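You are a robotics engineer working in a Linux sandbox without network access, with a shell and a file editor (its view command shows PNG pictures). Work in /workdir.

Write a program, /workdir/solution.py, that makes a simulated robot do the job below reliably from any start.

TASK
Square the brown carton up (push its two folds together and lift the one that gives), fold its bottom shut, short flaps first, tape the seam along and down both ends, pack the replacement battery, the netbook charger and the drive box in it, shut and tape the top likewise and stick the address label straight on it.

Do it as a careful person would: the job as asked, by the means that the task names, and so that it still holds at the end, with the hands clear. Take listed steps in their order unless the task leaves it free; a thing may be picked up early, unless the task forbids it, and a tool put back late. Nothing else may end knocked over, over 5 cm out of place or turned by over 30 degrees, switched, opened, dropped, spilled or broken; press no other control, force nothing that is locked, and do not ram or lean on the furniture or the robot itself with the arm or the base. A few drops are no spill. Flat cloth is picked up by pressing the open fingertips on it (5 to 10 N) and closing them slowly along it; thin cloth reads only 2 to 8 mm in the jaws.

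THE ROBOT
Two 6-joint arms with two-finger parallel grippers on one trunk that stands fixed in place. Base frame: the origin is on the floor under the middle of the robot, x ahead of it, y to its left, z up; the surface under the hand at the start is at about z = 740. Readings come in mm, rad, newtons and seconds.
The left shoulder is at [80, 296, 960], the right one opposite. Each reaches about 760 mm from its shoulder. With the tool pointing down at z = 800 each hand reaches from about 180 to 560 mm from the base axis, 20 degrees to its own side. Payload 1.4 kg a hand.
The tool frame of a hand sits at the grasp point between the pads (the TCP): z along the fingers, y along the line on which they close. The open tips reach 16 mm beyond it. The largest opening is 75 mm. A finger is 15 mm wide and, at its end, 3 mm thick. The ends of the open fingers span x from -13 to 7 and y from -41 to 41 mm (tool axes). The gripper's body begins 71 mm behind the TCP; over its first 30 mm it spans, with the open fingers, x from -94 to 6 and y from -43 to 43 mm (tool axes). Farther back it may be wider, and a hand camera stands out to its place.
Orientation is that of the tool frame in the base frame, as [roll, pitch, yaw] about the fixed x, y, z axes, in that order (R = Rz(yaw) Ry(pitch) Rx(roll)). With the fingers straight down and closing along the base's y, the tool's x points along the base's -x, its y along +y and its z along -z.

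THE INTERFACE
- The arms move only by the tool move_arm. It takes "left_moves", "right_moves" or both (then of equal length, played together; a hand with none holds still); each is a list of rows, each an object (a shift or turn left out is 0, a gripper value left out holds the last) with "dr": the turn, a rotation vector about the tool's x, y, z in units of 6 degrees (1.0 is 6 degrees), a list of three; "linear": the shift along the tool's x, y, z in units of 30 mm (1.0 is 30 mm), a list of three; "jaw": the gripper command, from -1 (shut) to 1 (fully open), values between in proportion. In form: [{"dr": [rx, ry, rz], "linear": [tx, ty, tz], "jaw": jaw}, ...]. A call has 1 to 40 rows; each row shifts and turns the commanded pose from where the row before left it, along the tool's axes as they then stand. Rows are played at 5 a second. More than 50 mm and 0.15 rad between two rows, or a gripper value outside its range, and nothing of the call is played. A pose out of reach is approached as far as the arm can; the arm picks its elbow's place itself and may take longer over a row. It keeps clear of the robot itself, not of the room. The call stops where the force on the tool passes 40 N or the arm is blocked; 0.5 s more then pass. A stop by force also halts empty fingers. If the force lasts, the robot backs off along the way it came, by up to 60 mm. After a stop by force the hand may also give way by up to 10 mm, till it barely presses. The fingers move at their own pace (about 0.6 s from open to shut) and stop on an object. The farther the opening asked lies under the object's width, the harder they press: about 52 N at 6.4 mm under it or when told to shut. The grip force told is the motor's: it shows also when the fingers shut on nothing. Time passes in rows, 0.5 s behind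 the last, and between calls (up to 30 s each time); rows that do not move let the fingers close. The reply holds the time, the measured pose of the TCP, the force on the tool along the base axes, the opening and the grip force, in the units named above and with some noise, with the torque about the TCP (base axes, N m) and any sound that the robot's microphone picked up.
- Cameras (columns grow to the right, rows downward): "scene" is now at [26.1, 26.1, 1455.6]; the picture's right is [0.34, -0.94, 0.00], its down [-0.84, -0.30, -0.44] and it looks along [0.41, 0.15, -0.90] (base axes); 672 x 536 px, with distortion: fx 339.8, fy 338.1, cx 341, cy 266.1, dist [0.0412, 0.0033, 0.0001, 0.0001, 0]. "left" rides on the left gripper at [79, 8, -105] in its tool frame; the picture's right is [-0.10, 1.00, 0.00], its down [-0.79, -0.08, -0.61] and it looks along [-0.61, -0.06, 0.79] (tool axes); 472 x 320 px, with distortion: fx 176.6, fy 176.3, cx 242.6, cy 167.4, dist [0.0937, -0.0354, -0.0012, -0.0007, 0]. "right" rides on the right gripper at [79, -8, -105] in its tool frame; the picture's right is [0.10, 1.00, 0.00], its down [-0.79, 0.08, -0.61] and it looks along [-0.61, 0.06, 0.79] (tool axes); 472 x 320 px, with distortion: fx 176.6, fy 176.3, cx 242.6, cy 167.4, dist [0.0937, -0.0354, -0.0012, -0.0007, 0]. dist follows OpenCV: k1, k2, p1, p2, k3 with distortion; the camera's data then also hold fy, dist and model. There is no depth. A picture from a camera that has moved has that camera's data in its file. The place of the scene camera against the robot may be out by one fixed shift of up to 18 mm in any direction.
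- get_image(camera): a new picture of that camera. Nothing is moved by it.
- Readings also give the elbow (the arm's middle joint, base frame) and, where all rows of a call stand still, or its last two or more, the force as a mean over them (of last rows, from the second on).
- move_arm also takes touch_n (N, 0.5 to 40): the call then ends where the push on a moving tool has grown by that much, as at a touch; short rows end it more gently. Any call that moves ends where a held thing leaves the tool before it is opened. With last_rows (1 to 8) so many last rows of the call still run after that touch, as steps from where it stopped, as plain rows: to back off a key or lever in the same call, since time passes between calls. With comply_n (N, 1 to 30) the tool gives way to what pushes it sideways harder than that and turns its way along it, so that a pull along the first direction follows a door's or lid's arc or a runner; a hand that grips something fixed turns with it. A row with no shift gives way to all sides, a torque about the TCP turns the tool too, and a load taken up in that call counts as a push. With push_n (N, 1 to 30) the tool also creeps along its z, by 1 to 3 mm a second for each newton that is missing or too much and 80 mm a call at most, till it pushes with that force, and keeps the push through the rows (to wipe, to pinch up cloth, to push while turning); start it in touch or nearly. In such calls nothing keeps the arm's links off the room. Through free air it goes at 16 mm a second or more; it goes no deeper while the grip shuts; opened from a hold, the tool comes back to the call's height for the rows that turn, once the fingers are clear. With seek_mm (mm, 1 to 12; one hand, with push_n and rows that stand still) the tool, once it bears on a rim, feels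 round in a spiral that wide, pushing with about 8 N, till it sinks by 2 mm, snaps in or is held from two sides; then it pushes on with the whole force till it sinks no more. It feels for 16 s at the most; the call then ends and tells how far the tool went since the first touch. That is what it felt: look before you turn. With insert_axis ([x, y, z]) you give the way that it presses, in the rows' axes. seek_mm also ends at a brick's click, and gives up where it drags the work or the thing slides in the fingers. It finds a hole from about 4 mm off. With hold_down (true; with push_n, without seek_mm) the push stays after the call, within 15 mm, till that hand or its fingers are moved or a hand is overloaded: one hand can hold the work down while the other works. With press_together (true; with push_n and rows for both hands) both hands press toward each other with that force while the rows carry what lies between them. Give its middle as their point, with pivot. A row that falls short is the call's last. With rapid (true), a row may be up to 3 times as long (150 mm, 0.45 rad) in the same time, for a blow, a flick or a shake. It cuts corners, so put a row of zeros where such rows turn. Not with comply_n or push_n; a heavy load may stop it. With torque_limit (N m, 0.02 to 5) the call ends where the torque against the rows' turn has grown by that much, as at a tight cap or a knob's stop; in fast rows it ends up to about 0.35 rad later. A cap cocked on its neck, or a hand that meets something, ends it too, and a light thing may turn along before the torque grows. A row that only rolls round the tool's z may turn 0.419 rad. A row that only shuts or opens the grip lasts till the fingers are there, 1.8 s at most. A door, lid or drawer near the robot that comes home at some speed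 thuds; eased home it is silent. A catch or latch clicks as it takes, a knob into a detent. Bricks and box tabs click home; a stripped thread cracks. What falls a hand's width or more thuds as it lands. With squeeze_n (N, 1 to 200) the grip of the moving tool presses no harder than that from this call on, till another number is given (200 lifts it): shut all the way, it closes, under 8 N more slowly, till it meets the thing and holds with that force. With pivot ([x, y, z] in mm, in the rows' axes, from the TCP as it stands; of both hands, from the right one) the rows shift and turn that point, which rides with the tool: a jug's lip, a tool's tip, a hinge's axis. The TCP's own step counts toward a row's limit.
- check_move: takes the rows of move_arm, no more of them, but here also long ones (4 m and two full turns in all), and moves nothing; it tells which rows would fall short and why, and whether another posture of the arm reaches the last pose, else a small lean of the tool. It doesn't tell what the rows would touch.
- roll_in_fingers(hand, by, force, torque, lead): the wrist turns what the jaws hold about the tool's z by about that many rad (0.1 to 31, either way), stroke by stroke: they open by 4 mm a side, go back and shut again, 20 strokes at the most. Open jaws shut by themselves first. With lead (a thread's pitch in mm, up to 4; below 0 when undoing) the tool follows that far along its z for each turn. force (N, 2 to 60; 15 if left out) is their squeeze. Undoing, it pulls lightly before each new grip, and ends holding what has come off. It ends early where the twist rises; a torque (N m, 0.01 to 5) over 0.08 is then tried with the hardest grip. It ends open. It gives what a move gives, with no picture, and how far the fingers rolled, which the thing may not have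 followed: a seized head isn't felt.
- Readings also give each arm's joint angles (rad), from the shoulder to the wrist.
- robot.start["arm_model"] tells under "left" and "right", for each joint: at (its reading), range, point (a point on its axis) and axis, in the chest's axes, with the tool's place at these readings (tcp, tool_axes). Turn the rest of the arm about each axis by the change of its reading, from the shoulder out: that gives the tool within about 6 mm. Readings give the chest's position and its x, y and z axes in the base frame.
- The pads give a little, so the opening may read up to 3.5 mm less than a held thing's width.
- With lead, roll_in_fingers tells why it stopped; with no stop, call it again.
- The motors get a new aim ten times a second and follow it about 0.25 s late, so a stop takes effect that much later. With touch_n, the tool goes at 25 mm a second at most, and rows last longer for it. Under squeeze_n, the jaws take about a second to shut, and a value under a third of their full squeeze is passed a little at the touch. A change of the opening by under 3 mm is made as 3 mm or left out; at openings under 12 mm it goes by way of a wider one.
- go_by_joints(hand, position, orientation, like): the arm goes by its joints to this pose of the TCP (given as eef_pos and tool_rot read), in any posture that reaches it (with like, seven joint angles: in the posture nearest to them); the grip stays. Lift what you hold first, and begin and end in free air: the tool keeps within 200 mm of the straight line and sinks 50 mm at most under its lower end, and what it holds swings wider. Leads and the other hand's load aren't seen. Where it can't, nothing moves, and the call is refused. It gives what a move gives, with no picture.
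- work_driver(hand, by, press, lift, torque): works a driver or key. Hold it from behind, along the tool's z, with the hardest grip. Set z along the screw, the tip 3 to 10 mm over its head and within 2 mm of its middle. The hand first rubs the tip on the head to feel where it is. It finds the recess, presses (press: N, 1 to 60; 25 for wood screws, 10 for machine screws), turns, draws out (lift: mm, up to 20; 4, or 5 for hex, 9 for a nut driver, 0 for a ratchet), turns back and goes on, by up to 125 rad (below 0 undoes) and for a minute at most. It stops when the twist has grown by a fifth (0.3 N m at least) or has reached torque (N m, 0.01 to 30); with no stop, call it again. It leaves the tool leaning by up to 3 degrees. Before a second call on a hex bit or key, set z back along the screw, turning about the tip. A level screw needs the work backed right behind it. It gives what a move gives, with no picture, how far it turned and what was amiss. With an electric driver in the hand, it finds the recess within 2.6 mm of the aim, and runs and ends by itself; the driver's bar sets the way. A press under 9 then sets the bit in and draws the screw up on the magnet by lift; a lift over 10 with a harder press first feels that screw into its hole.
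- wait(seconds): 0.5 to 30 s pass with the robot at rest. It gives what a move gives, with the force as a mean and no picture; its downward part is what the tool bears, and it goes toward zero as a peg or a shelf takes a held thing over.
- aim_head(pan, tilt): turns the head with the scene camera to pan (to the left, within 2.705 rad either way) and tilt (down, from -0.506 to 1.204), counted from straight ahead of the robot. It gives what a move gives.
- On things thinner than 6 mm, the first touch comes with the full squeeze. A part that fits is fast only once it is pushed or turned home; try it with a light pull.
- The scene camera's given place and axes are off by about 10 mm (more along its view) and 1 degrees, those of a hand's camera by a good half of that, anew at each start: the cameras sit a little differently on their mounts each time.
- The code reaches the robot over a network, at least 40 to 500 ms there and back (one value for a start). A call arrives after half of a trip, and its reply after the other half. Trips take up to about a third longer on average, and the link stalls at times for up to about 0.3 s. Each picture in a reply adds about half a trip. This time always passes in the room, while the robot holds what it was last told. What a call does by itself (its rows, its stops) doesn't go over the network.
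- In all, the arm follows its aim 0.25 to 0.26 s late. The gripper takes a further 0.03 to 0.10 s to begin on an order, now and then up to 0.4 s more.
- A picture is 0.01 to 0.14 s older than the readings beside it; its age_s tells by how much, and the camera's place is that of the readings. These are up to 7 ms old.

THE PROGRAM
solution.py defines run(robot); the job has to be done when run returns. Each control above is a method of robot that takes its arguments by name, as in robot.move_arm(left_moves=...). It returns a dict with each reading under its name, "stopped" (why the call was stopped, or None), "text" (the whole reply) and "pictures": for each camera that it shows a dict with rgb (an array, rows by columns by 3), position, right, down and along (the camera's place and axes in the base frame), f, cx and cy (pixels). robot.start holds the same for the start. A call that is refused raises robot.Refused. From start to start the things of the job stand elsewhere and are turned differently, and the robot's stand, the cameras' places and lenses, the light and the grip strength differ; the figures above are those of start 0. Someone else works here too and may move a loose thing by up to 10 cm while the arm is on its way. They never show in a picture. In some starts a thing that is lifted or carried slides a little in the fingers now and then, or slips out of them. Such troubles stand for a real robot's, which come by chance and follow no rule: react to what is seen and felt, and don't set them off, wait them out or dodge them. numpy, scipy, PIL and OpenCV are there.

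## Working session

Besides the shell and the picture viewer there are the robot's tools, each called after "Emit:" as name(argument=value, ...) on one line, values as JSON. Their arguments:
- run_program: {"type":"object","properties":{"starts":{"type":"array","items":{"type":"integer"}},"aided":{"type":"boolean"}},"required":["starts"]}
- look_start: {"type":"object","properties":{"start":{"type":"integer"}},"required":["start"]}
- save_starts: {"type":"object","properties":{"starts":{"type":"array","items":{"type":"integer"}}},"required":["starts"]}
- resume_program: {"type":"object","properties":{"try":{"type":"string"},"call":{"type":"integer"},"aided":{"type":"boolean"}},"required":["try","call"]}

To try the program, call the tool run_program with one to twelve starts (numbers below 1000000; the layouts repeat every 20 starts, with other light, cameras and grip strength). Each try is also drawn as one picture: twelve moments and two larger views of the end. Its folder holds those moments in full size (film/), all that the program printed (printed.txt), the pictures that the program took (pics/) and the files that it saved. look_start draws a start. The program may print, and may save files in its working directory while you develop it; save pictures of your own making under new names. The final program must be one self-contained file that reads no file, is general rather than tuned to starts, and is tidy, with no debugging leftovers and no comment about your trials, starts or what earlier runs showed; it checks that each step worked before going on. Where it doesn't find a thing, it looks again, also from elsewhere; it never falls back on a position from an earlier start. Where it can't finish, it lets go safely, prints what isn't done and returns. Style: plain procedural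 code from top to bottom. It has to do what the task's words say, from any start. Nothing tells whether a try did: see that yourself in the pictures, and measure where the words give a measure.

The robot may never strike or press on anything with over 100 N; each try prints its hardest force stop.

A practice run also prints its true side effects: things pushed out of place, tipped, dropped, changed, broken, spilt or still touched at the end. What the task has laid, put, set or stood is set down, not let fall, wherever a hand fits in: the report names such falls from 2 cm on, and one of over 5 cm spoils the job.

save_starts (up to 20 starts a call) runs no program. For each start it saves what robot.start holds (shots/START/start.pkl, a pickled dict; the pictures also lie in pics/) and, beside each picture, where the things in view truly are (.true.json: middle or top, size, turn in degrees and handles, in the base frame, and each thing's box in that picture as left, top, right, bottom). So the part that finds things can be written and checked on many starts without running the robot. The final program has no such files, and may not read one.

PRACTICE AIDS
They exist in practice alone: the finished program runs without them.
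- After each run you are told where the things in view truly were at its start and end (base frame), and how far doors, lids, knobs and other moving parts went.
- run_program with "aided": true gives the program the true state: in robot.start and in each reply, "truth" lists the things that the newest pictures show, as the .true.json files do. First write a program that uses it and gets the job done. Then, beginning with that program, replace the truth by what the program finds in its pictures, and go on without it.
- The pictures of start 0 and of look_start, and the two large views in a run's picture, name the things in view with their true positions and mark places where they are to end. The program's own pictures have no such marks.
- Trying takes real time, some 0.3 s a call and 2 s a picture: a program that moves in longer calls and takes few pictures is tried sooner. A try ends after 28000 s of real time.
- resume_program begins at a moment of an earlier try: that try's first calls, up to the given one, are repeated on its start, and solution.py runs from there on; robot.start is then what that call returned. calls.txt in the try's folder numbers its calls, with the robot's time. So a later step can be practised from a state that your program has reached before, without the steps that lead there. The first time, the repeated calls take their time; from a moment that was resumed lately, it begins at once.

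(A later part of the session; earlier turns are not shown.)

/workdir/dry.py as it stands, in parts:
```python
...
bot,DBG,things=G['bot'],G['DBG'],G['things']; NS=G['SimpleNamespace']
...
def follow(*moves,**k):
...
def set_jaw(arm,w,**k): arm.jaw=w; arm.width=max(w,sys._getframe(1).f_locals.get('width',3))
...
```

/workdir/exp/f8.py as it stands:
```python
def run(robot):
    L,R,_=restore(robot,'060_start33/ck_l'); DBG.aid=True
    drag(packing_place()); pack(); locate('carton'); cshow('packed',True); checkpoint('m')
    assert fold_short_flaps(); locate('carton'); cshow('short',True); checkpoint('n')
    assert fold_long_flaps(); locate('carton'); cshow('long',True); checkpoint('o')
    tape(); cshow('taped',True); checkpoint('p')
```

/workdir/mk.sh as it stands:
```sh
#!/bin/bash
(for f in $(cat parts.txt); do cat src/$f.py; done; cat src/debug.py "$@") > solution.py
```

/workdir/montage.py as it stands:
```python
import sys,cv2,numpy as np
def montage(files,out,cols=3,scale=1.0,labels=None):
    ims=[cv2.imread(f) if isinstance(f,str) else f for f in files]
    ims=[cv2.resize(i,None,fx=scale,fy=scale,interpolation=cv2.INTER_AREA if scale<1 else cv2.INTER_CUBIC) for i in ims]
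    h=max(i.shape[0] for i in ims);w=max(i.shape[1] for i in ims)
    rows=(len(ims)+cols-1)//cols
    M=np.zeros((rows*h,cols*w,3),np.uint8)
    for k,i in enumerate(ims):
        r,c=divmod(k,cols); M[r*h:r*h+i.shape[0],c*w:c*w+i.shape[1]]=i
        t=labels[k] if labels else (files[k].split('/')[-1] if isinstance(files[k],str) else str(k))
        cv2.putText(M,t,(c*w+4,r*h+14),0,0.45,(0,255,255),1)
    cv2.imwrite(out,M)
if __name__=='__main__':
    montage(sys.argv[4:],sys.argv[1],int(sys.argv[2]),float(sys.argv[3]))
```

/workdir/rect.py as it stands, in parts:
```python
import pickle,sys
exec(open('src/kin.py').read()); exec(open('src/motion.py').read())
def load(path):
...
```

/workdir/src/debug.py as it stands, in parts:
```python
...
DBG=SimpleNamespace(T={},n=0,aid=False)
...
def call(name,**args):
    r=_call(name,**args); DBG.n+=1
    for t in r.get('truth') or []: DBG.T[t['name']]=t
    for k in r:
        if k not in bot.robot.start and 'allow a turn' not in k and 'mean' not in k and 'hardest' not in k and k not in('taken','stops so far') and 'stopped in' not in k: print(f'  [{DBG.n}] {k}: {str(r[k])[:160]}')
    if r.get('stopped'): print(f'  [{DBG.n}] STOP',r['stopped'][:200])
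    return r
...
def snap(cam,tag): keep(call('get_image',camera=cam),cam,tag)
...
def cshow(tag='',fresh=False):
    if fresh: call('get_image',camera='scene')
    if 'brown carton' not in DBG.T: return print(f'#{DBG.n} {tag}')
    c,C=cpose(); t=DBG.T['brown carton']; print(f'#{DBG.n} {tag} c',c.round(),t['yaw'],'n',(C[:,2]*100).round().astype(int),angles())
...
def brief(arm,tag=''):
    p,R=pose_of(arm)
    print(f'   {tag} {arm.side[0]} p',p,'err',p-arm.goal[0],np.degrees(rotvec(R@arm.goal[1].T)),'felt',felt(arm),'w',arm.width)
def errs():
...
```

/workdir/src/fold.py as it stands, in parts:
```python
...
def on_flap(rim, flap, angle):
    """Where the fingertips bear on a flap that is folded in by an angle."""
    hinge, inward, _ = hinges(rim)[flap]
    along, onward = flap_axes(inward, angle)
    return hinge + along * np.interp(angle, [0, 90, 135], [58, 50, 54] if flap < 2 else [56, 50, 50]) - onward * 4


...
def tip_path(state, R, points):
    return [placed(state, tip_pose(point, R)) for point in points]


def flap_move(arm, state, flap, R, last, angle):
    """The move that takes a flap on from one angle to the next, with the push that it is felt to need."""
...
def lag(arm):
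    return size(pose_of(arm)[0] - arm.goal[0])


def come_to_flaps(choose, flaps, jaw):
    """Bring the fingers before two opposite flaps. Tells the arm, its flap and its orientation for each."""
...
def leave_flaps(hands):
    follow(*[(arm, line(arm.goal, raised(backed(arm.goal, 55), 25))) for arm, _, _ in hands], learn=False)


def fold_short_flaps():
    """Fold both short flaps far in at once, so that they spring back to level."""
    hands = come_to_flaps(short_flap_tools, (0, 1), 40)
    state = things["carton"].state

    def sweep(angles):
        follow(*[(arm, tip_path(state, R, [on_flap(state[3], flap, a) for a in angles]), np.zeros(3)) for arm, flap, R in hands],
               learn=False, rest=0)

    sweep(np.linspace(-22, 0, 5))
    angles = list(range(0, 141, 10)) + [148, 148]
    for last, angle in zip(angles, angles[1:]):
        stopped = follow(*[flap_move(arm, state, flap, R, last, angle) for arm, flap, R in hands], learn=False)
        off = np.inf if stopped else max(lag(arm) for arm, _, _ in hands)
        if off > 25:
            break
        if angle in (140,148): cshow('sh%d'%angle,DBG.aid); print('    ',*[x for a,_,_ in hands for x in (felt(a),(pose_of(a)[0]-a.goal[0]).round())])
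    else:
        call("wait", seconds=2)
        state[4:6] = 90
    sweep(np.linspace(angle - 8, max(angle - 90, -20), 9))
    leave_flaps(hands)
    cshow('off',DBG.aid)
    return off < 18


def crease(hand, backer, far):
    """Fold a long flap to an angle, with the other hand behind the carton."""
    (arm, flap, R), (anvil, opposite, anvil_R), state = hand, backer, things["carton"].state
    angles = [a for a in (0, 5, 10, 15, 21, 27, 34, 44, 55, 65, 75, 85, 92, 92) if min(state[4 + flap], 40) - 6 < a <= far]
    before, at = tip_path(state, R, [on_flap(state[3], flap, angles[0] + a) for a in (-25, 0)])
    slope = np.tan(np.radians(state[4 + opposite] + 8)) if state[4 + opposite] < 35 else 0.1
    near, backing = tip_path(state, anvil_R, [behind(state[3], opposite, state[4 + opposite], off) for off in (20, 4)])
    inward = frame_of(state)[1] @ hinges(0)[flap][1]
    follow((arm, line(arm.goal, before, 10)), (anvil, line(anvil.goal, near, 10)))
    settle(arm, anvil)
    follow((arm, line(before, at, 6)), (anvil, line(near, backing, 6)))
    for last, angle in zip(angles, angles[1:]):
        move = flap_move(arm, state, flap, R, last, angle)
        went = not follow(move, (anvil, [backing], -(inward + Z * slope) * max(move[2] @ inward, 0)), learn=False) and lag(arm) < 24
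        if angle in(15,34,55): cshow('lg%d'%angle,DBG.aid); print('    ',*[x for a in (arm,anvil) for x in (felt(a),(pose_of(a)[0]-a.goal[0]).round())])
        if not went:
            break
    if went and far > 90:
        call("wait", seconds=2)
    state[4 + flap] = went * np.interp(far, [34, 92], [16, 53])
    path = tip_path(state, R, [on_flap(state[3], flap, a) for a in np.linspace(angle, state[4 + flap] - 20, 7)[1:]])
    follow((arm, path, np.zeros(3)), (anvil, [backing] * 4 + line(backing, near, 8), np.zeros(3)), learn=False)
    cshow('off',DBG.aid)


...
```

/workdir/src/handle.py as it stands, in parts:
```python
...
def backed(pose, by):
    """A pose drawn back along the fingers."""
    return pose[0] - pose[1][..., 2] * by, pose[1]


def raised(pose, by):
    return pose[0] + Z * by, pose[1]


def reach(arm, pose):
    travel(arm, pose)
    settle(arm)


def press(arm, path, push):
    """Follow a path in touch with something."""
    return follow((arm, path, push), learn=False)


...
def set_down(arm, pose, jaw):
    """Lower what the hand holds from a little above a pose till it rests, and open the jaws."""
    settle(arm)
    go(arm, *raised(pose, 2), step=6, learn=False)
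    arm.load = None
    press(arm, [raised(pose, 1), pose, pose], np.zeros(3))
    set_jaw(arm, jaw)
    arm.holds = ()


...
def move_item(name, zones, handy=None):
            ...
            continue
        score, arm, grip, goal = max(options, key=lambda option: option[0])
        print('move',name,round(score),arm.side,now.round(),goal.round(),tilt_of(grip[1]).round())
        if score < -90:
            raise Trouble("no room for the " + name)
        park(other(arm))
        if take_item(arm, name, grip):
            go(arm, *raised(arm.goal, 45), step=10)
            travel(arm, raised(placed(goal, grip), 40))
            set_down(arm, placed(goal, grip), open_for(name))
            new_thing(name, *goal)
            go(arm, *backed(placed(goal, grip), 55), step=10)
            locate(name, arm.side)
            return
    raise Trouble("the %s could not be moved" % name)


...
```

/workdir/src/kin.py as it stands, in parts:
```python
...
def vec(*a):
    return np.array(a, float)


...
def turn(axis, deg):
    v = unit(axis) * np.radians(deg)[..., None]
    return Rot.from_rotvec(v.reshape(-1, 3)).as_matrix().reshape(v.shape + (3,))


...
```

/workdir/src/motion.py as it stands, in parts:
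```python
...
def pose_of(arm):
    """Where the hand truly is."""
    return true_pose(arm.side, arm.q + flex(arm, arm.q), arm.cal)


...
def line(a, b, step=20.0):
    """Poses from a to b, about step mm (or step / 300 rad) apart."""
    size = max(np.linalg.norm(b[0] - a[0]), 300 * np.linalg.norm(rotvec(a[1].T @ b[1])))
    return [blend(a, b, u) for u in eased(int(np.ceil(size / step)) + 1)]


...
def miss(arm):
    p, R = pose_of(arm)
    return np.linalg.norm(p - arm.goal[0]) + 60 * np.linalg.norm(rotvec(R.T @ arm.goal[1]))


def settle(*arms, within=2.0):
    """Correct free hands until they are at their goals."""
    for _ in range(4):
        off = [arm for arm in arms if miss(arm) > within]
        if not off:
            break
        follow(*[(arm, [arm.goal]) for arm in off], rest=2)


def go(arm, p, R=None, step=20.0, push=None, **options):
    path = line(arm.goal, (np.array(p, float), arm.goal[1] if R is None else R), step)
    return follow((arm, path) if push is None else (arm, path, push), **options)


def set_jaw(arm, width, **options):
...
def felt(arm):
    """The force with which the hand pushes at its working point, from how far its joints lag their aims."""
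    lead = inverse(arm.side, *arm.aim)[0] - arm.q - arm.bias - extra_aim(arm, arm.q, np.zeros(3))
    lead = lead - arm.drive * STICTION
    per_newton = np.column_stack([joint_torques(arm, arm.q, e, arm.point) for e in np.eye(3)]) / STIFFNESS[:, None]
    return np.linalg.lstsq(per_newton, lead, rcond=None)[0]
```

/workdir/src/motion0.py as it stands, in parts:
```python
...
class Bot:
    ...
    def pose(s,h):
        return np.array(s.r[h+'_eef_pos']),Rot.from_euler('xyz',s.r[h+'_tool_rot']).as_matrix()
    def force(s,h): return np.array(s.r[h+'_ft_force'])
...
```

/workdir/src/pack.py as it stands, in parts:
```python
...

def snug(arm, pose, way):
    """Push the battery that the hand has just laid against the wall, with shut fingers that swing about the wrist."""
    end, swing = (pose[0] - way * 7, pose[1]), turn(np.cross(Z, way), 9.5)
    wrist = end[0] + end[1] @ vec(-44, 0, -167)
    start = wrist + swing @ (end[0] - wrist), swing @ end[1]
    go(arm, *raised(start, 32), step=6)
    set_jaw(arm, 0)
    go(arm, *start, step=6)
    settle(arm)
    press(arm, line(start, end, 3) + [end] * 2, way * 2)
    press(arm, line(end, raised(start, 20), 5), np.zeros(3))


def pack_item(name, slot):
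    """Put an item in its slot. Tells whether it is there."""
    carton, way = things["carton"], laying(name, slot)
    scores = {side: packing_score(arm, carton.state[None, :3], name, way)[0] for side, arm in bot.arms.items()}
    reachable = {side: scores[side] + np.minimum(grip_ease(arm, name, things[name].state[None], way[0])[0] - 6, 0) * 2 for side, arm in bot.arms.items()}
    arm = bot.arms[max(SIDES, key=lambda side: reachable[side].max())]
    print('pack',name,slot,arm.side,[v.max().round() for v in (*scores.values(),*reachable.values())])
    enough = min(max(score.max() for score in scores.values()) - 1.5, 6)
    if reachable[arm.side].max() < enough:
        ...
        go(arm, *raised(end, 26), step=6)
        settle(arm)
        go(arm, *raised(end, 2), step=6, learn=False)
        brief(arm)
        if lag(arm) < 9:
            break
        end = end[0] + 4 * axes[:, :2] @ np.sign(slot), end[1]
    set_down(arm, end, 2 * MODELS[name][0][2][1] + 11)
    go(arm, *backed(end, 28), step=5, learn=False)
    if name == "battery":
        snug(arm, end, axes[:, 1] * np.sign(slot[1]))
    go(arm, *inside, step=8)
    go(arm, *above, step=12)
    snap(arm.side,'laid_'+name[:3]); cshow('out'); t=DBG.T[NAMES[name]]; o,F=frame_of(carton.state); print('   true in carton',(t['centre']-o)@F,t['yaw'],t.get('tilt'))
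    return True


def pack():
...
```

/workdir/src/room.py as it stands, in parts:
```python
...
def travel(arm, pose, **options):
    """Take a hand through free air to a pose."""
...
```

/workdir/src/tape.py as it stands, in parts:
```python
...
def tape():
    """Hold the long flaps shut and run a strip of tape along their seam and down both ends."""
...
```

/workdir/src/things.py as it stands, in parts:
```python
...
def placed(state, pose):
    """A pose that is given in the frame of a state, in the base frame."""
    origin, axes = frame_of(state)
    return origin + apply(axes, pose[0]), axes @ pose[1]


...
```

```bash
cd /workdir && python - <<'E'
import re
s=open('src/pack.py').read()
a=s.index('def snug('); b=s.index('def pack_item')
s=s[:a]+'''def snug(arm, pose, way):
    """Push the battery that the hand has just laid against the wall, with shut fingers that swing about the wrist."""
    wrist = pose[0] + pose[1] @ vec(-44, 0, -167)
    start, end = [(wrist + swing @ (pose[0] - wrist) + Z * 3, swing @ pose[1]) for swing in turn(np.cross(Z, way), vec(15, 2.5))]
    set_jaw(arm, 0)
    go(arm, *raised(start, 30), step=6)
    settle(arm); brief(arm,'s0'); snap(arm.side,'s0')
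    go(arm, *start, step=6, learn=False); brief(arm,'s1'); cshow('',True)
    press(arm, line(start, end, 4) + [end] * 2, way * 2); brief(arm,'s2'); snap(arm.side,'s2'); cshow()
    press(arm, line(end, raised(start, 25), 6), np.zeros(3))


'''+s[b:]
open('src/pack.py','w').write(s)
s=open('src/debug.py').read()
s=s.replace("'felt',felt(arm),'w',arm.width)","'felt',felt(arm),'F',arm.force.round(),'w',arm.width)")
open('src/debug.py','w').write(s)
s=open('src/fold.py').read()
a=s.index('def fold_short_flaps('); b=s.index('def crease')
s=s[:a]+'''def fold_short_flaps():
    """Fold both short flaps far in at once, or down on what is packed, so that they spring back to level."""
    hands = come_to_flaps(short_flap_tools, (0, 1), 40)
    state = things["carton"].state

    def sweep(angles):
        follow(*[(arm, tip_path(state, R, [on_flap(state[3], flap, a) for a in angles(flap)]), np.zeros(3)) for arm, flap, R in hands],
               learn=False, rest=0)

    sweep(lambda flap: np.linspace(-22, 0, 5))
    reached, going = np.zeros(2), hands
    angles = list(range(0, 141, 10)) + [148, 148]
    for last, angle in zip(angles, angles[1:]):
        if not going or follow(*[flap_move(arm, state, flap, R, last, angle) for arm, flap, R in going], learn=False):
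            break
        for arm, flap, _ in going:
            reached[flap] = angle - max(lag(arm) - 4, 0)
        if angle in (140,148): cshow('sh%d'%angle,DBG.aid); print('    ',reached,*[x for a,_,_ in hands for x in (felt(a),(pose_of(a)[0]-a.goal[0]).round())])
        going = [hand for hand in going if lag(hand[0]) < (25 if angle < 125 else 11)]
        if len(going) < 2 and angle < 125:
            break
    call("wait", seconds=1)
    state[4:6] = np.clip(0.654 * (reached - 11), 0, 90)
    sweep(lambda flap: np.linspace(reached[flap] - 8, max(reached[flap] - 90, -20), 9))
    leave_flaps(hands)
    cshow('off',DBG.aid)
    return min(reached) > 128


'''+s[b:]
open('src/fold.py','w').write(s)
E
grep -n "def turn" -A8 src/kin.py; ./mk.sh exp/f8.py && export OMP_NUM_THREADS=1 OPENBLAS_NUM_THREADS=1 && timeout 500 python dry.py 2>&1 | tail -8 | cut -c1-200; cat src/tape.py
```

```text
30:def turn(axis, deg):
31-    v = unit(axis) * np.radians(deg)[..., None]
32-    return Rot.from_rotvec(v.reshape(-1, 3)).as_matrix().reshape(v.shape + (3,))
33-
34-
35-def rotvec(R):
36-    return Rot.from_matrix(R).as_rotvec()
37-
38-
   (125, -17) [ 0. -0. -0.] [-1. -0.  0.]
   (125, -19) [-0.  0.  0.] [-5. -0.  0.]
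   (125, -38) [-0. -0.  0.] [-5. -0. -1.]
   (125, -58) [-0. -0.  0.] [-5. -0. -1.]
   (125, -58) [ 0. -0. -0.] [-2. -0. -1.]
   (135, -58) [-0. -0.  0.] [-0. -0. -1.]
   (160, -40) [ 0.  0. -0.] [-0. -0.  0.]
dry end, calls 737 cpu 29

# ---------------------------------------------------------------- taping
# The tape is laid along +x of the standing carton's frame: up the first end wall, over the top and down the last.

ROLLER = vec(141, -50.3, 29)        # its middle, in the gun's frame
UP_THE_FIRST_END = [(-140, -50, 78, 0, 0), (-134, -50, 78, 0, 0), (-126, -50, 78, 1, 0), (-125, -50, 78, 6, 0), (-125, -32, 76, 6, 1),
                    (-125, -13, 74, 5, 1), (-126, -11, 73, 0, 1), (-126, 18, 72, 0, 0), (-102, 19, 70, 0, 0), (-97, 13, 70, 0, -1),
                    (-95, 12, 69, 1, -6), (-85, 12, 68, 1, -11), (-55, 12, 65, 1, -11)]
DOWN_THE_LAST_END = [(-20, 12, 60, 1, -11), (20, 12, 54, 1, -11), (60, 12, 49, 1, -11), (85, 12, 45, 1, -10), (98, 12, 44, 1, -6),
                     (100, 13, 43, 0, -1), (112, 17, 42, 0, 0), (130, 12, 42, 0, 0), (129, -14, 42, 0, 0), (125, -17, 42, -1, 0),
                     (125, -19, 42, -5, 0), (125, -38, 43, -5, -1), (125, -58, 44, -5, -1), (125, -58, 58, -2, -1),
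                     (135, -58, 72, 0, -1), (160, -40, 72, 0, 0)]


def gun_grip(lean, camera_side, x):
    """A hand's pose on the gun's handle, in the gun's frame."""
    return vec(x, -18, 29), tool_axes(turn(-Y, lean) @ -Z, X * camera_side)


TURNING_GRIP = gun_grip(0, -1, -52)


def rolling(grip, roller, elevation):
    """The hand that holds the gun with its roller at a place and its handle raised by an angle."""
    axes = turn(-Y, elevation) @ axes_of(-X, Z, Y)
    return roller + axes @ (grip[0] - ROLLER), axes @ grip[1]


def tape_poses(grip, top):
    """The hand at the turning points of a run of tape."""
    return [rolling(grip, vec(x, 0, top + z), elevation) for x, z, elevation in (
        (-138, -50, 78), (-125, -50, 78), (-125, 12, 72), (-55, 12, 65), (30, 12, 53), (100, 12, 44), (125, 12, 43), (125, -58, 44), (135, -58, 72))]


def with_gun(grip):
    return imagined(bot.arms["right"], holds=held_balls(MODELS["gun"], grip, 40), jaw=22)


def holder(state, top, grip, first):
    """The ease and the pose of the left hand that holds the carton down for the first or the second half of the run."""
    if first:
        tilt, camera_side, along = grid_of(range(25, 56, 10), (1, -1), (50, 70)).T
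        poses = tip_pose(np.c_[along, 0 * along, top + 0 * along], turn(Y, tilt) @ tool_axes(-Z, X * camera_side[:, None]))
    else:
        R = tools((20, 35, 50, 62), 30, 45)
        poses = tip_pose(np.repeat([vec(x, -54, top) for x in (-60, -20, 20, 60)], len(R), 0), np.tile(R, (4, 1, 1)))
    arm, stages = with_gun(grip), tape_poses(grip, top)
    partner = body(arm, joints_for(arm, *placed(state, stacked(stages[:4] if first else stages[4:])))[0]).reshape(-1, 4)
    ease = np.minimum(*[ease_of(bot.arms["left"], placed(state, raised(poses, z)), (), partner, 40 * first, ITEMS + ("carton", "gun")) for z in (0, 50)])
    ease = np.minimum(ease, box_gap(balls_at(poses, HAND), part(Z * top / 2, (113, 73, top / 2), CARD)).min(1) + 5)
    k = np.argmax(np.minimum(ease, 25) - tilt_of(poses[1]) / 10)
    return ease[k], (poses[0][k], poses[1][k])


def work_place():
    """Where the long flaps are best folded and taped, and the grip on the gun for it."""
    states = grid_of(range(380, 501, 15), range(-200, 141, 20), range(140, 181, 5))
    clear, in_way = room_for(states, balls_of([part(Z * 40, (113, 73, 40), CARD)]))
    grips = [gun_grip(lean, 1, -38) for lean in (0, 10, 20)]
    ease = np.array([least_ease(with_gun(grip), states, tape_poses(grip, 164) + tape_poses(grip, 97), 22, (), ("gun",)) for grip in grips])
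    score = np.minimum(np.minimum(ease.max(0), clear - 5), 20) - in_way / 2 - np.abs(states[:, 2] - 150) / 12
    options = []
    for k in np.argsort(-score)[:24]:
        grip = grips[ease[:, k].argmax()]
        held = min(holder(states[k], 164, grip, first)[0] for first in (True, False))
        options.append((score[k] + min(held, 20), states[k], grip,ease[:,k],clear[k],held))
    print('work',*[max(options, key=lambda option: option[0])[i] for i in (1,3,4,5)])
    return max(options, key=lambda option: option[0])[1:3]


def lifting_ease(states, grip):
    poses = placed(states, grip)
    return np.minimum(*[ease_of(bot.arms["right"], pose, ("table",), NOBODY, 50, ITEMS + ("gun", "carton")) for pose in (poses, backed(poses, 55))])


def ready_place():
    """Where the gun is laid, turned to the left, so that the hand can take it the way it needs for taping."""
    home = things["gun"].state
    states = home + grid_of(range(-120, 61, 15), range(-60, 61, 15), range(20, 111, 10))
    balls = placed_balls(states, balls_of(MODELS["gun"], 40))
    work = part(vec(*bot.work[:2], TABLE), (150, 120, 99), CARD, 1, turn(Z, bot.work[2]))
    ease = np.min([lifting_ease(states, bot.grip), lifting_ease(states, TURNING_GRIP), box_gap(balls, work).min(1),
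                   gaps(balls, skip=ITEMS + ("gun", "carton", "table")).min(1), on_table(balls).min(1) + 40,
                   balls[..., 1].min(1) - home[1] + 230], axis=0)
    k=np.argmax(np.minimum(ease, 20) - apart(states, home) / 30); print('ready',home,states[k],ease[k],lifting_ease(home[None],TURNING_GRIP))
    return states[np.argmax(np.minimum(ease, 20) - apart(states, home) / 30)]


def take_gun(grip):
    left, right = bot.arms.values()
    park(left)
    if not any(take(right, "gun", grip, 50, 21.5, 200, (4.5, vec(20, 0, 29))) for _ in range(4)):
        raise Trouble("the tape gun could not be gripped")
    go(right, *raised(right.goal, 40), step=8)


def put_gun(grip, goal):
    right = bot.arms["right"]
    travel(right, raised(placed(goal, grip), 40))
    pose = placed(goal, grip_seen(right, "gun", grip, ("right",)))
    go(right, *raised(pose, 20), step=8)
    set_down(right, pose, 50)
    new_thing("gun", *goal)
    go(right, *backed(pose, 55), step=10)
    locate("gun", "right"); tshow('gun')


def turn_gun(goal):
    clear(placed_balls(goal, balls_of(MODELS["gun"])))
    take_gun(TURNING_GRIP)
    put_gun(TURNING_GRIP, goal)


def roll(state, top, grip, stops, off):
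    """Take the roller through stops: its place along the seam and over the top, the handle's rise, and its push along and up.

    off is by how much the roller has been found to run beside its command; it is kept up to date, and so is the carton's place."""
    right = bot.arms["right"]
    for last, stop in zip(stops, stops[1:]):
        (origin, axes), push = frame_of(state), vec(stop[3], 0, stop[4])
        steps = np.linspace(last[:3], stop[:3], int(size((vec(*stop) - last)[:3] * vec(1, 1, 2)) / 5) + 3)[1:]
        path = [placed(state, rolling(grip, vec(x, 0, top + z) - off, elevation)) for x, z, elevation in steps]
        stopped = follow((right, path, axes @ push), learn=False, rest=2)
        p, R = pose_of(right)
        error = (p + R @ right.point - origin) @ axes - vec(stop[0], 0, top + stop[1])
        print('  ',stop[:2],error.round(),(felt(right)@axes).round())
        if stopped or size(error) > 22:
            raise Trouble("the tape gun ran off its way")
        off += 0.5 * error * (np.abs(push) < 3)
        state[:2] += axes[:2, 0] * error[0] * 0.5 * (abs(push[0]) >= 3)


def tape():
    """Hold the long flaps shut and run a strip of tape along their seam and down both ends."""
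    left, right = bot.arms.values()
    carton = things["carton"]
    carton.state[2] = facing(bot.work, carton.state)[2]
    ready, state, top, grip = things["gun"].state, carton.state[:3].copy(), carton.state[3] + 3, bot.grip
    first, second = (placed(state, holder(state, top, grip, first)[1]) for first in (True, False))
    take_gun(grip)
    travel(right, placed(state, rolling(grip, vec(-150, 0, top + 25), 75)))
    left.jaw = 50
    reach(left, raised(first, 58))
    still_there("carton")
    left.jaw = 30
    follow((left, line(left.goal, first, 6) + [first] * 2, -Z * 17), ramp=50, learn=False)
    carton.state[6:8] = 90
    settle(right)
    grip = grip_seen(right, "gun", grip, ("right", "left", "scene")); heldshow()
    right.point = (ROLLER - grip[0]) @ grip[1]
    go(right, *placed(state, rolling(grip, vec(-140, 0, top + UP_THE_FIRST_END[0][1]), UP_THE_FIRST_END[0][2])), step=8)
    settle(right)
    off = np.zeros(3)
    roll(state, top, grip, UP_THE_FIRST_END, off)
    snap('left','t1')
    let_off(left, Z * 45)
    left.jaw = 0
    reach(left, raised(second, 30))
    press(left, line(left.goal, second, 6) + [second] * 2, -Z * 15); brief(left); checkpoint('i',grip=grip,off=off,state=state)
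    roll(state, top, grip, UP_THE_FIRST_END[-1:] + DOWN_THE_LAST_END, off)
    right.point = TIP
    let_off(left, Z * 50)
    park(left)
    new_thing("carton", *state, model=taped(top - 3))
    put_gun(grip, ready)
    locate("carton")
```

Emit:
resume_program(try="060_start33", call=570, aided=true)

```text
start 33: the program crashed; ended at 1702 s after 207 calls; force stops 0; side effects: none; picture: runs/067_start33/film.png
truly, at the start (base frame, mm): brown carton middle [249.0, 105.0, 742.0], turned -74.0 degrees; replacement battery middle [371.0, 323.0, 749.0], turned 168.0 degrees; brown carton inside top [211.0, 94.0, 813.0], turned -74.0 degrees; netbook charger middle [498.0, 48.0, 754.0], turned 109.0 degrees; drive box middle [516.0, 206.0, 751.0], turned 175.0 degrees; address label middle [506.0, -178.0, 815.0], turned -98.0 degrees; brown carton back wall middle [287.0, -30.0, 751.0], turned to 178.0 degrees (shut 90.0, open 0.0); brown carton back bottom flap middle [209.0, -52.0, 751.0], turned to 0.0 degrees (shut 90.0, open 0.0); brown carton back top flap middle [366.0, -8.0, 751.0], turned to 0.0 degrees (shut 90.0, open 0.0); brown carton left top flap middle [313.0, 165.0, 748.0], turned to 0.0 degrees (shut 90.0, open 0.0); brown carton front bottom flap middle [171.0, 83.0, 742.0], turned to 0.0 degrees (shut 90.0, open 0.0); brown carton left wall middle [238.0, 143.0, 748.0], turned to 2.0 degrees (shut 90.0, open 0.0); brown carton front top flap middle [328.0, 127.0, 742.0], turned to 0.0 degrees (shut 90.0, open 0.0); brown carton left bottom flap middle [164.0, 122.0, 748.0], turned to 0.0 degrees (shut 90.0, open 0.0); label feeder middle [531.0, -182.0, 777.0], turned -98.0 degrees; red tape gun middle [460.0, -357.0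, 769.0], turned 2.0 degrees
truly, at the end (base frame, mm): brown carton middle [311.0, 38.0, 787.0], turned 68.0 degrees; replacement battery middle [397.0, -6.0, 756.0], turned -127.0 degrees; brown carton inside top [377.0, 11.0, 748.0], turned 68.0 degrees; netbook charger middle [384.0, 78.0, 761.0], turned -113.0 degrees; drive box middle [327.0, -25.0, 768.0], turned 61.0 degrees; address label middle [506.0, -178.0, 815.0], turned -98.0 degrees; brown carton right top flap middle [407.0, 83.0, 834.0], turned to 82.5 degrees (shut 90.0, open 0.0); brown carton left top flap middle [348.0, -59.0, 839.0], turned to 73.7 degrees (shut 90.0, open 0.0); brown carton front top flap middle [310.0, 39.0, 869.0], turned to -1.3 degrees (shut 90.0, open 0.0); brown carton back top flap middle [446.0, -13.0, 869.0], turned to -1.8 degrees (shut 90.0, open 0.0); brown carton right wall middle [420.0, 116.0, 787.0], turned to 88.7 degrees (shut 90.0, open 0.0); brown carton left wall middle [336.0, -91.0, 787.0], turned to 88.7 degrees (shut 90.0, open 0.0); brown carton back wall middle [445.0, -13.0, 787.0], turned to 91.3 degrees (shut 90.0, open 0.0); brown carton right bottom flap middle [407.0, 83.0, 745.0], turned to 89.7 degrees (shut 90.0, open 0.0); brown carton left bottom flap middle [349.0, -58.0, 745.0], turned to 89.7 degrees (shut 90.0, open 0.0); brown carton back bottom flap middle [412.0, 1.0, 742.0], turned to 90.0 degrees (shut 90.0, open 0.0)
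truly, parts that move: brown carton back wall turns from 90 (shut) to 0 (open) degrees: 178 at the start, 91.3 to 178 on the way, 91.3 at the end; brown carton back bottom flap turns from 90 (shut) to 0 (open) degrees: 0 at the start, 0 to 90.3 on the way, 90 at the end; brown carton back top flap turns from 90 (shut) to 0 (open) degrees: 0 at the start, -1.9 to 0 on the way, -1.8 at the end; brown carton left top flap turns from 90 (shut) to 0 (open) degrees: 0 at the start, -4.9 to 123.6 on the way, 73.7 at the end; brown carton front bottom flap turns from 90 (shut) to 0 (open) degrees: 0 at the start, 0 to 90.3 on the way, 90 at the end; brown carton left wall turns from 90 (shut) to 0 (open) degrees: 2 at the start, 2 to 88.7 on the way, 88.7 at the end; brown carton front top flap turns from 90 (shut) to 0 (open) degrees: 0 at the start, -1.3 to 1.2 on the way, -1.3 at the end; brown carton left bottom flap turns from 90 (shut) to 0 (open) degrees: 0 at the start, 0 to 90 on the way, 89.7 at the end
  0 100] lw:88
#639 out c [396.  26. 787.] 66.0 n [  0   0 100] lw:88
   true in carton [ 14.7   8.1 203. ] -116.0 24
pack charger [-58. -13.] left [np.float64(8.0), np.float64(9.0), np.float64(8.0), np.float64(-504.0)]
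take charger left 39.7
   fit carton scene 0.62 0.63 0.63 0.63 [391.9  16.9 246.2  94.   -3.1  -3.5   1.7  -4.7  -1.5]
   in hand charger ('left',) [0.9] [ 2.  -0.1  2.1 -0.  -1.  -0.1]
    l p [405.1  67.7 788.6] err [ 3.5 -3.1 17.1] [-0.6 -0.9 -0.9] felt [ 1.3  1.2 -6.4] F [0. 0. 7.] w 39.7
    l p [403.   71.3 788. ] err [ 3.3 -4.8 16.5] [-1.1 -1.2 -0. ] felt [ 1.4  1.5 -6.3] F [ 0. -0.  8.] w 39.7
    l p [404.8  75.3 787.8] err [ 7.1 -6.1 16.2] [-1.7 -1.7 -0.1] felt [ 1.   1.7 -5.9] F [ 2. -3.  8.] w 39.7
#692 out c [382.  21. 787.] 69.0 n [  0   0 100] lw:88
   true in carton [-61.7 -33.7  21. ] -111.0 0
pack drive box [ 50. -18.] left [np.float64(6.0), np.float64(-75.0), np.float64(6.0), np.float64(-480.0)]
take drive box left 54.8
   in hand drive box ('left',) [0.8] [-0.   0.3 -0.5  0.1 -0.3 -0.3]
    l p [356.  -20.2 791.8] err [ 4.  -4.9 15.7] [-1.1 -1.1 -0.4] felt [-0.5 -1.  -5.6] F [-0.  2.  9.] w 54.8
    l p [350.4 -23.4 792.5] err [ 3.5 -5.8 16.4] [-1.8 -1.1  0.4] felt [-0.6 -0.3 -5.5] F [-1.  0.  4.] w 54.8
    l p [346.7 -24.4 791.6] err [ 5.  -4.5 15.5] [-1.3 -1.9 -0.5] felt [-1.1 -0.9 -5.2] F [-0.  2.  6.] w 54.8
#743 out c [378.  12. 787.] 68.0 n [  0   0 100] lw:88
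   true in carton [ 64.1 -32.9  28. ] 61.0 23
   fit carton scene 0.63 0.64 [378.4  16.4 248.   94.   -0.9   0.8  10.   -3.9  -0.7]
#747 packed c [378.  12. 787.] 68.0 n [  0   0 100] lw:88
== checkpoint m call 747
tools 29 [ 5.  0. -9.] [-9.  0. -5.] [-5. -0. -9.] [ 9.  0. -5.]
#771 sh140 c [378.  12. 787.] 68.0 n [  0   0 100] ltf:123 lw:88 rtf:138
     [138.4 119.6] [ 2.   3.2 -6.1] [ 1. -1.  5.] [-2.  -3.8 -4. ] [8. 9. 7.]
#773 sh148 c [378.  12. 787.] 68.0 n [  0   0 100] ltf:123 lw:88 rtf:138
     [140.5 119.6] [ 2.8  4.5 -7.4] [-1. -7.  9.] [-1.9 -3.9 -4. ] [8. 9. 7.]
#777 off c [378.  12. 787.] 68.0 n [  0   0 100] ltf:73 lw:88 rtf:82
Traceback (most recent call last):
  File "solution.py", line 2142, in run
    assert fold_short_flaps(); locate('carton'); cshow('short',True); checkpoint('n')
           ~~~~~~~~~~~~~~~~^^
AssertionError
```

```bash
cd /workdir && head -16 runs/067_start33/printed.txt | cut -c1-200; ls runs/067_start33 | tr '\n' ' '; python montage.py tmp/m.png 3 1.0 runs/067_start33/s0.png runs/067_start33/s2.png runs/067_start33/laid_bat.png
```

```text
drag [392.3  47.6 180. ] [400.   20.  247.5] left -1.0 1.0 0.0 0.0 102 9
   fit carton scene 0.62 0.62 0.62 [391.4  49.3 178.5  94.   -4.3   0.5   1.    1.9  -3.5]
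#582 dragged c [398.  20. 787.] 67.0 n [  0   0 100] lw:88
    l p [332.4  48.8 883.5] err [-0.2  0.8 -0.5] [ 0.3  0.1 -0.3] felt [0. 0. 0.] F [ 7. -3.  2.] w 2.7
   fit carton scene 0.60 0.61 0.60 0.60 [396.2  21.3 248.1  94.   -2.4  -2.4   0.1  -4.2  -2.4]
pack battery [-0. 32.] left [np.float64(7.0), np.float64(4.0), np.float64(7.0), np.float64(-385.0)]
take battery left 45.8
   in hand battery ('left',) [0.8] [ 3.2 -0.2  4.   0.1 -2.9 -0.2]
    l p [421.4  -2.  777.6] err [ 4.1 -0.9  4.8] [-0.3 -0.7  0.8] felt [-0.2 -0.8 -1.5] F [-1.  1.  2.] w 45.8
   s0 l p [381.4  14.4 802. ] err [ 1.8 -0.4  3.7] [-0.4 -0.1  0.5] felt [-0.  -0.  -0.1] F [-5.  4. -1.] w 47.7
   s1 l p [382.1  11.3 776.1] err [ 2.5 -3.5  7.8] [-0.8 -1.3 -0.9] felt [-0.4 -0.7 -2.5] F [-0.  1.  5.] w 47.5
#633  c [380.  36. 787.] 63.0 n [  0   0 100] lw:88
   s2 l p [422.8  -3.3 775.8] err [11.7 -4.8  3.7] [-1.2 -2.1  0.9] felt [0.3 0.4 1. ] F [ 5. -4. -2.] w 47.5
#635  c [396.  26. 787.] 66.0 n [  0   0 100] lw:88
#639 out c [396.  26. 787.] 66.0 n [  0   0 100] lw:88
   true in carton [ 14.7   8.1 203. ] -116.0 24
calls.txt ck_m.pkl film film.png laid_bat.pkl laid_bat.png laid_cha.pkl laid_cha.png laid_dri.pkl laid_dri.png pics printed.txt s0.pkl s0.png s2.pkl s2.png solution.py v577_scene.pkl v577_scene.png v587_scene.pkl v587_scene.png v592_left.pkl v592_left.png v602_scene.pkl v602_scene.png v609_left.pkl v609_left.png v646_left.pkl v646_left.png v654_scene.pkl v654_scene.png v661_left.pkl v661_left.png v697_left.pkl v697_left.png v704_scene.pkl v704_scene.png v710_left.pkl v710_left.png v746_scene.pkl v746_scene.png v755_scene.pkl v755_scene.png 
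```

View /workdir/tmp/m.png

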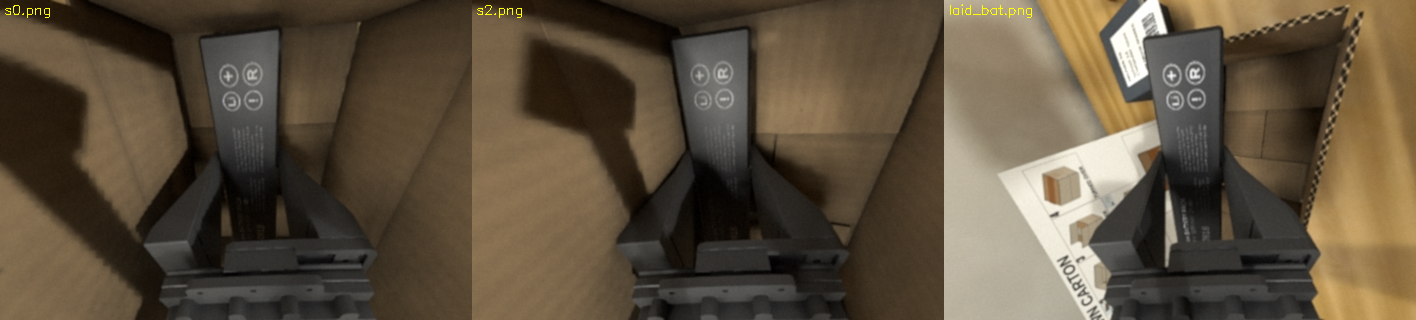

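```bash
cd /workdir && python montage.py tmp/m.png 3 1.0 runs/067_start33/v609_left.png runs/067_start33/s0.png runs/067_start33/v646_left.png; sed -n 612,632p runs/067_start33/calls.txt | tr '\n' ';'; ls runs/067_start33/pics | wc -l; ls runs/067_start33/pics | sed -n 1,12p | tr '\n' ' '
```

```text
612 1383.9 s move_arm;613 1386.3 s move_arm;614 1387.8 s move_arm;615 1389.2 s move_arm;616 1391.2 s move_arm;617 1392.8 s move_arm;618 1394.2 s move_arm;619 1395.6 s move_arm;620 1397.0 s move_arm;621 1398.5 s move_arm;622 1400.1 s move_arm;623 1401.5 s move_arm;624 1403.9 s move_arm;625 1405.2 s move_arm;626 1409.3 s move_arm;627 1410.7 s move_arm;628 1412.1 s move_arm;629 1413.5 s move_arm;630 1414.9 s move_arm;631 1415.1 s get_image;632 1417.5 s move_arm;50
637_scene.json 637_scene.png 644_scene.json 644_scene.png 649_scene.json 649_scene.png 654_scene.json 654_scene.png 659_left.json 659_left.png 669_scene.json 669_scene.png 
```

View /workdir/tmp/m.png

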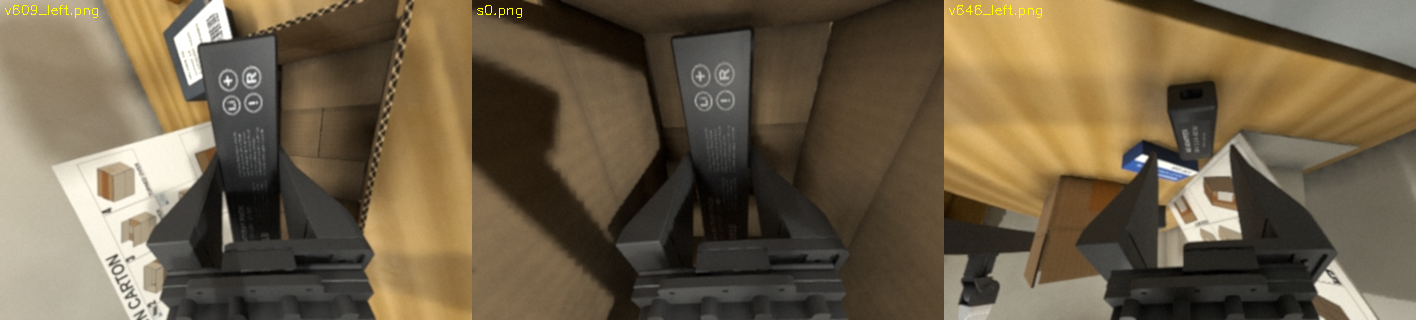

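```bash
cd /workdir && cat > solution.py <<'E'
import numpy as np, cv2
def run(robot):
    def show(r,tag):
        i=robot.get_image(camera='left'); cv2.imwrite(tag+'.png',i['pictures']['left']['rgb'][:,:,::-1])
        b=[t for t in i['truth'] if 'battery' in t['name']]
        print(tag,r['left_eef_pos'],r['left_gripper_width'],r['left_grasp_force'],r['left_ft_force'],[(t['centre'],t['size'],t.get('tilt')) for t in b])
    show(robot.start,'a')
    show(robot.wait(seconds=1),'b')
    for k in range(3):
        show(robot.move_arm(left_moves=[{'linear':[0,0,-0.17]}]*2),'c%d'%k)
E
```

```text
(no output)
```

Emit:
resume_program(try="067_start33", call=623, aided=true)

```text
start 33: the program ran to its end; ended at 1409 s after 9 calls; force stops 0; side effects: spares carton back bottom is still touched; spares carton front bottom is still touched; ship battery is still touched; picture: runs/068_start33/film.png
truly, at the start (base frame, mm): brown carton middle [249.0, 105.0, 742.0], turned -74.0 degrees; replacement battery middle [371.0, 323.0, 749.0], turned 168.0 degrees; brown carton inside top [211.0, 94.0, 813.0], turned -74.0 degrees; netbook charger middle [498.0, 48.0, 754.0], turned 109.0 degrees; drive box middle [516.0, 206.0, 751.0], turned 175.0 degrees; address label middle [506.0, -178.0, 815.0], turned -98.0 degrees; brown carton back wall middle [287.0, -30.0, 751.0], turned to 178.0 degrees (shut 90.0, open 0.0); brown carton back bottom flap middle [209.0, -52.0, 751.0], turned to 0.0 degrees (shut 90.0, open 0.0); brown carton back top flap middle [366.0, -8.0, 751.0], turned to 0.0 degrees (shut 90.0, open 0.0); brown carton left top flap middle [313.0, 165.0, 748.0], turned to 0.0 degrees (shut 90.0, open 0.0); brown carton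 front bottom flap middle [171.0, 83.0, 742.0], turned to 0.0 degrees (shut 90.0, open 0.0); brown carton left wall middle [238.0, 143.0, 748.0], turned to 2.0 degrees (shut 90.0, open 0.0); brown carton front top flap middle [328.0, 127.0, 742.0], turned to 0.0 degrees (shut 90.0, open 0.0); brown carton left bottom flap middle [164.0, 122.0, 748.0], turned to 0.0 degrees (shut 90.0, open 0.0); label feeder middle [531.0, -182.0, 777.0], turned -98.0 degrees; red tape gun middle [460.0, -357.0, 769.0], turned 2.0 degrees
truly, at the end (base frame, mm): brown carton middle [330.0, 48.0, 787.0], turned 67.0 degrees; replacement battery middle [424.0, 8.0, 756.0], turned -114.0 degrees; brown carton inside top [396.0, 20.0, 748.0], turned 67.0 degrees; drive box middle [533.0, 239.0, 751.0], turned 152.0 degrees; address label middle [506.0, -178.0, 815.0], turned -98.0 degrees; brown carton back bottom flap middle [431.0, 9.0, 742.0], turned to 90.2 degrees (shut 90.0, open 0.0); brown carton back wall middle [463.0, -5.0, 787.0], turned to 91.3 degrees (shut 90.0, open 0.0); brown carton front bottom flap middle [363.0, 34.0, 742.0], turned to 90.3 degrees (shut 90.0, open 0.0); brown carton left bottom flap middle [366.0, -49.0, 746.0], turned to 89.9 degrees (shut 90.0, open 0.0); brown carton right bottom flap middle [427.0, 91.0, 746.0], turned to 89.9 degrees (shut 90.0, open 0.0); brown carton left wall middle [353.0, -82.0, 787.0], turned to 88.7 degrees (shut 90.0, open 0.0); brown carton back top flap middle [464.0, -5.0, 869.0], turned to -0.7 degrees (shut 90.0, open 0.0); brown carton right wall middle [440.0, 124.0, 787.0], turned to 88.7 degrees (shut 90.0, open 0.0); brown carton left top flap middle [354.0, -81.0, 865.0], turned to 1.2 degrees (shut 90.0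, open 0.0); brown carton front top flap middle [330.0, 48.0, 869.0], turned to -0.1 degrees (shut 90.0, open 0.0); brown carton right top flap middle [440.0, 125.0, 865.0], turned to -0.5 degrees (shut 90.0, open 0.0)
truly, parts that move: brown carton back wall turns from 90 (shut) to 0 (open) degrees: 178 at the start, 91.3 to 178 on the way, 91.3 at the end; brown carton back bottom flap turns from 90 (shut) to 0 (open) degrees: 0 at the start, 0 to 90.3 on the way, 90.2 at the end; brown carton back top flap turns from 90 (shut) to 0 (open) degrees: 0 at the start, -0.7 to 0 on the way, -0.7 at the end; brown carton left top flap turns from 90 (shut) to 0 (open) degrees: 0 at the start, 0 to 1.2 on the way, 1.2 at the end; brown carton front bottom flap turns from 90 (shut) to 0 (open) degrees: 0 at the start, 0 to 90.3 on the way, 90.3 at the end; brown carton left wall turns from 90 (shut) to 0 (open) degrees: 2 at the start, 2 to 88.7 on the way, 88.7 at the end; brown carton front top flap turns from 90 (shut) to 0 (open) degrees: 0 at the start, -0.1 to 1.2 on the way, -0.1 at the end; brown carton left bottom flap turns from 90 (shut) to 0 (open) degrees: 0 at the start, 0 to 90 on the way, 89.9 at the end
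a [419.9, -9.4, 765.4] 55.4 0.1 [0.2, 0.8, 8.5] [([429.0, 5.0, 756.0], [188.0, 46.0, 18.0], 0)]
b [419.9, -9.4, 765.3] 55.4 0.0 [0.3, 1.3, 8.6] [([429.0, 5.0, 756.0], [188.0, 46.0, 18.0], 0)]
c0 [420.0, -9.3, 765.8] 55.4 0.1 [4.1, -1.2, 7.1] [([429.0, 5.0, 756.0], [188.0, 46.0, 18.0], 0)]
c1 [419.8, -9.1, 766.5] 55.4 0.0 [7.8, -5.2, 1.6] [([429.0, 5.0, 756.0], [188.0, 46.0, 18.0], 0)]
c2 [414.0, -3.3, 766.5] 55.6 0.0 [6.2, -3.7, -1.8] [([424.0, 8.0, 756.0], [188.0, 46.0, 18.0], 0)]
```

```bash
cd /workdir && python - <<'E'
s=open('src/motion.py').read()
a=s.index('def settle('); b=s.index('def go(')
s=s[:a]+'''def settle(*arms, within=2.0):
    """Correct hands until they are at their goals. What is learnt from a hand that does not come nearer is dropped: it touches something."""
    before = [(arm.bias, miss(arm)) for arm in arms]
    for _ in range(4):
        off = [arm for arm in arms if miss(arm) > within]
        if not off:
            break
        follow(*[(arm, [arm.goal]) for arm in off], rest=2)
    for arm, (bias, was) in zip(arms, before):
        if miss(arm) > max(within, was * 0.8):
            arm.bias = bias


'''+s[b:]
open('src/motion.py','w').write(s)
s=open('src/handle.py').read()
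s=s.replace('''    """Lower what the hand holds from a little above a pose till it rests, and open the jaws."""
    settle(arm)
''','''    """Lower what the hand holds from a little above a pose till it rests, and open the jaws."""
''')
s=s.replace('''            travel(arm, raised(placed(goal, grip), 40))
            set_down''','''            reach(arm, raised(placed(goal, grip), 40))
            set_down''')
open('src/handle.py','w').write(s)
s=open('src/tape.py').read()
s=s.replace('''    go(right, *raised(pose, 20), step=8)
    set_down''','''    go(right, *raised(pose, 20), step=8)
    settle(right)
    set_down''')
open('src/tape.py','w').write(s)
s=open('src/pack.py').read()
s=s.replace('''    go(arm, *backed(end, 28), step=5, learn=False)
    if name == "battery":''','''    go(arm, *backed(end, 34), step=5, learn=False)
    settle(arm, within=4)
    if name == "battery":''')
s=s.replace("snap(arm.side,'s0')","").replace("; cshow('',True)","").replace("; snap(arm.side,'s2'); cshow()","").replace("brief(arm,'s0'); ","brief(arm,'s0')")
open('src/pack.py','w').write(s)
E
grep -n "set_down" src/*.py | cut -c1-120; ./mk.sh exp/f8.py && export OMP_NUM_THREADS=1 OPENBLAS_NUM_THREADS=1 && timeout 500 python dry.py 2>&1 | tail -1 | cut -c1-200
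```

```text
src/handle.py:184:def set_down(arm, pose, jaw):
src/handle.py:253:            set_down(arm, placed(goal, grip), open_for(name))
src/pack.py:117:    set_down(arm, end, 2 * MODELS[name][0][2][1] + 11)
src/tape.py:103:    set_down(right, pose, 50)
dry end, calls 737 cpu 30
```

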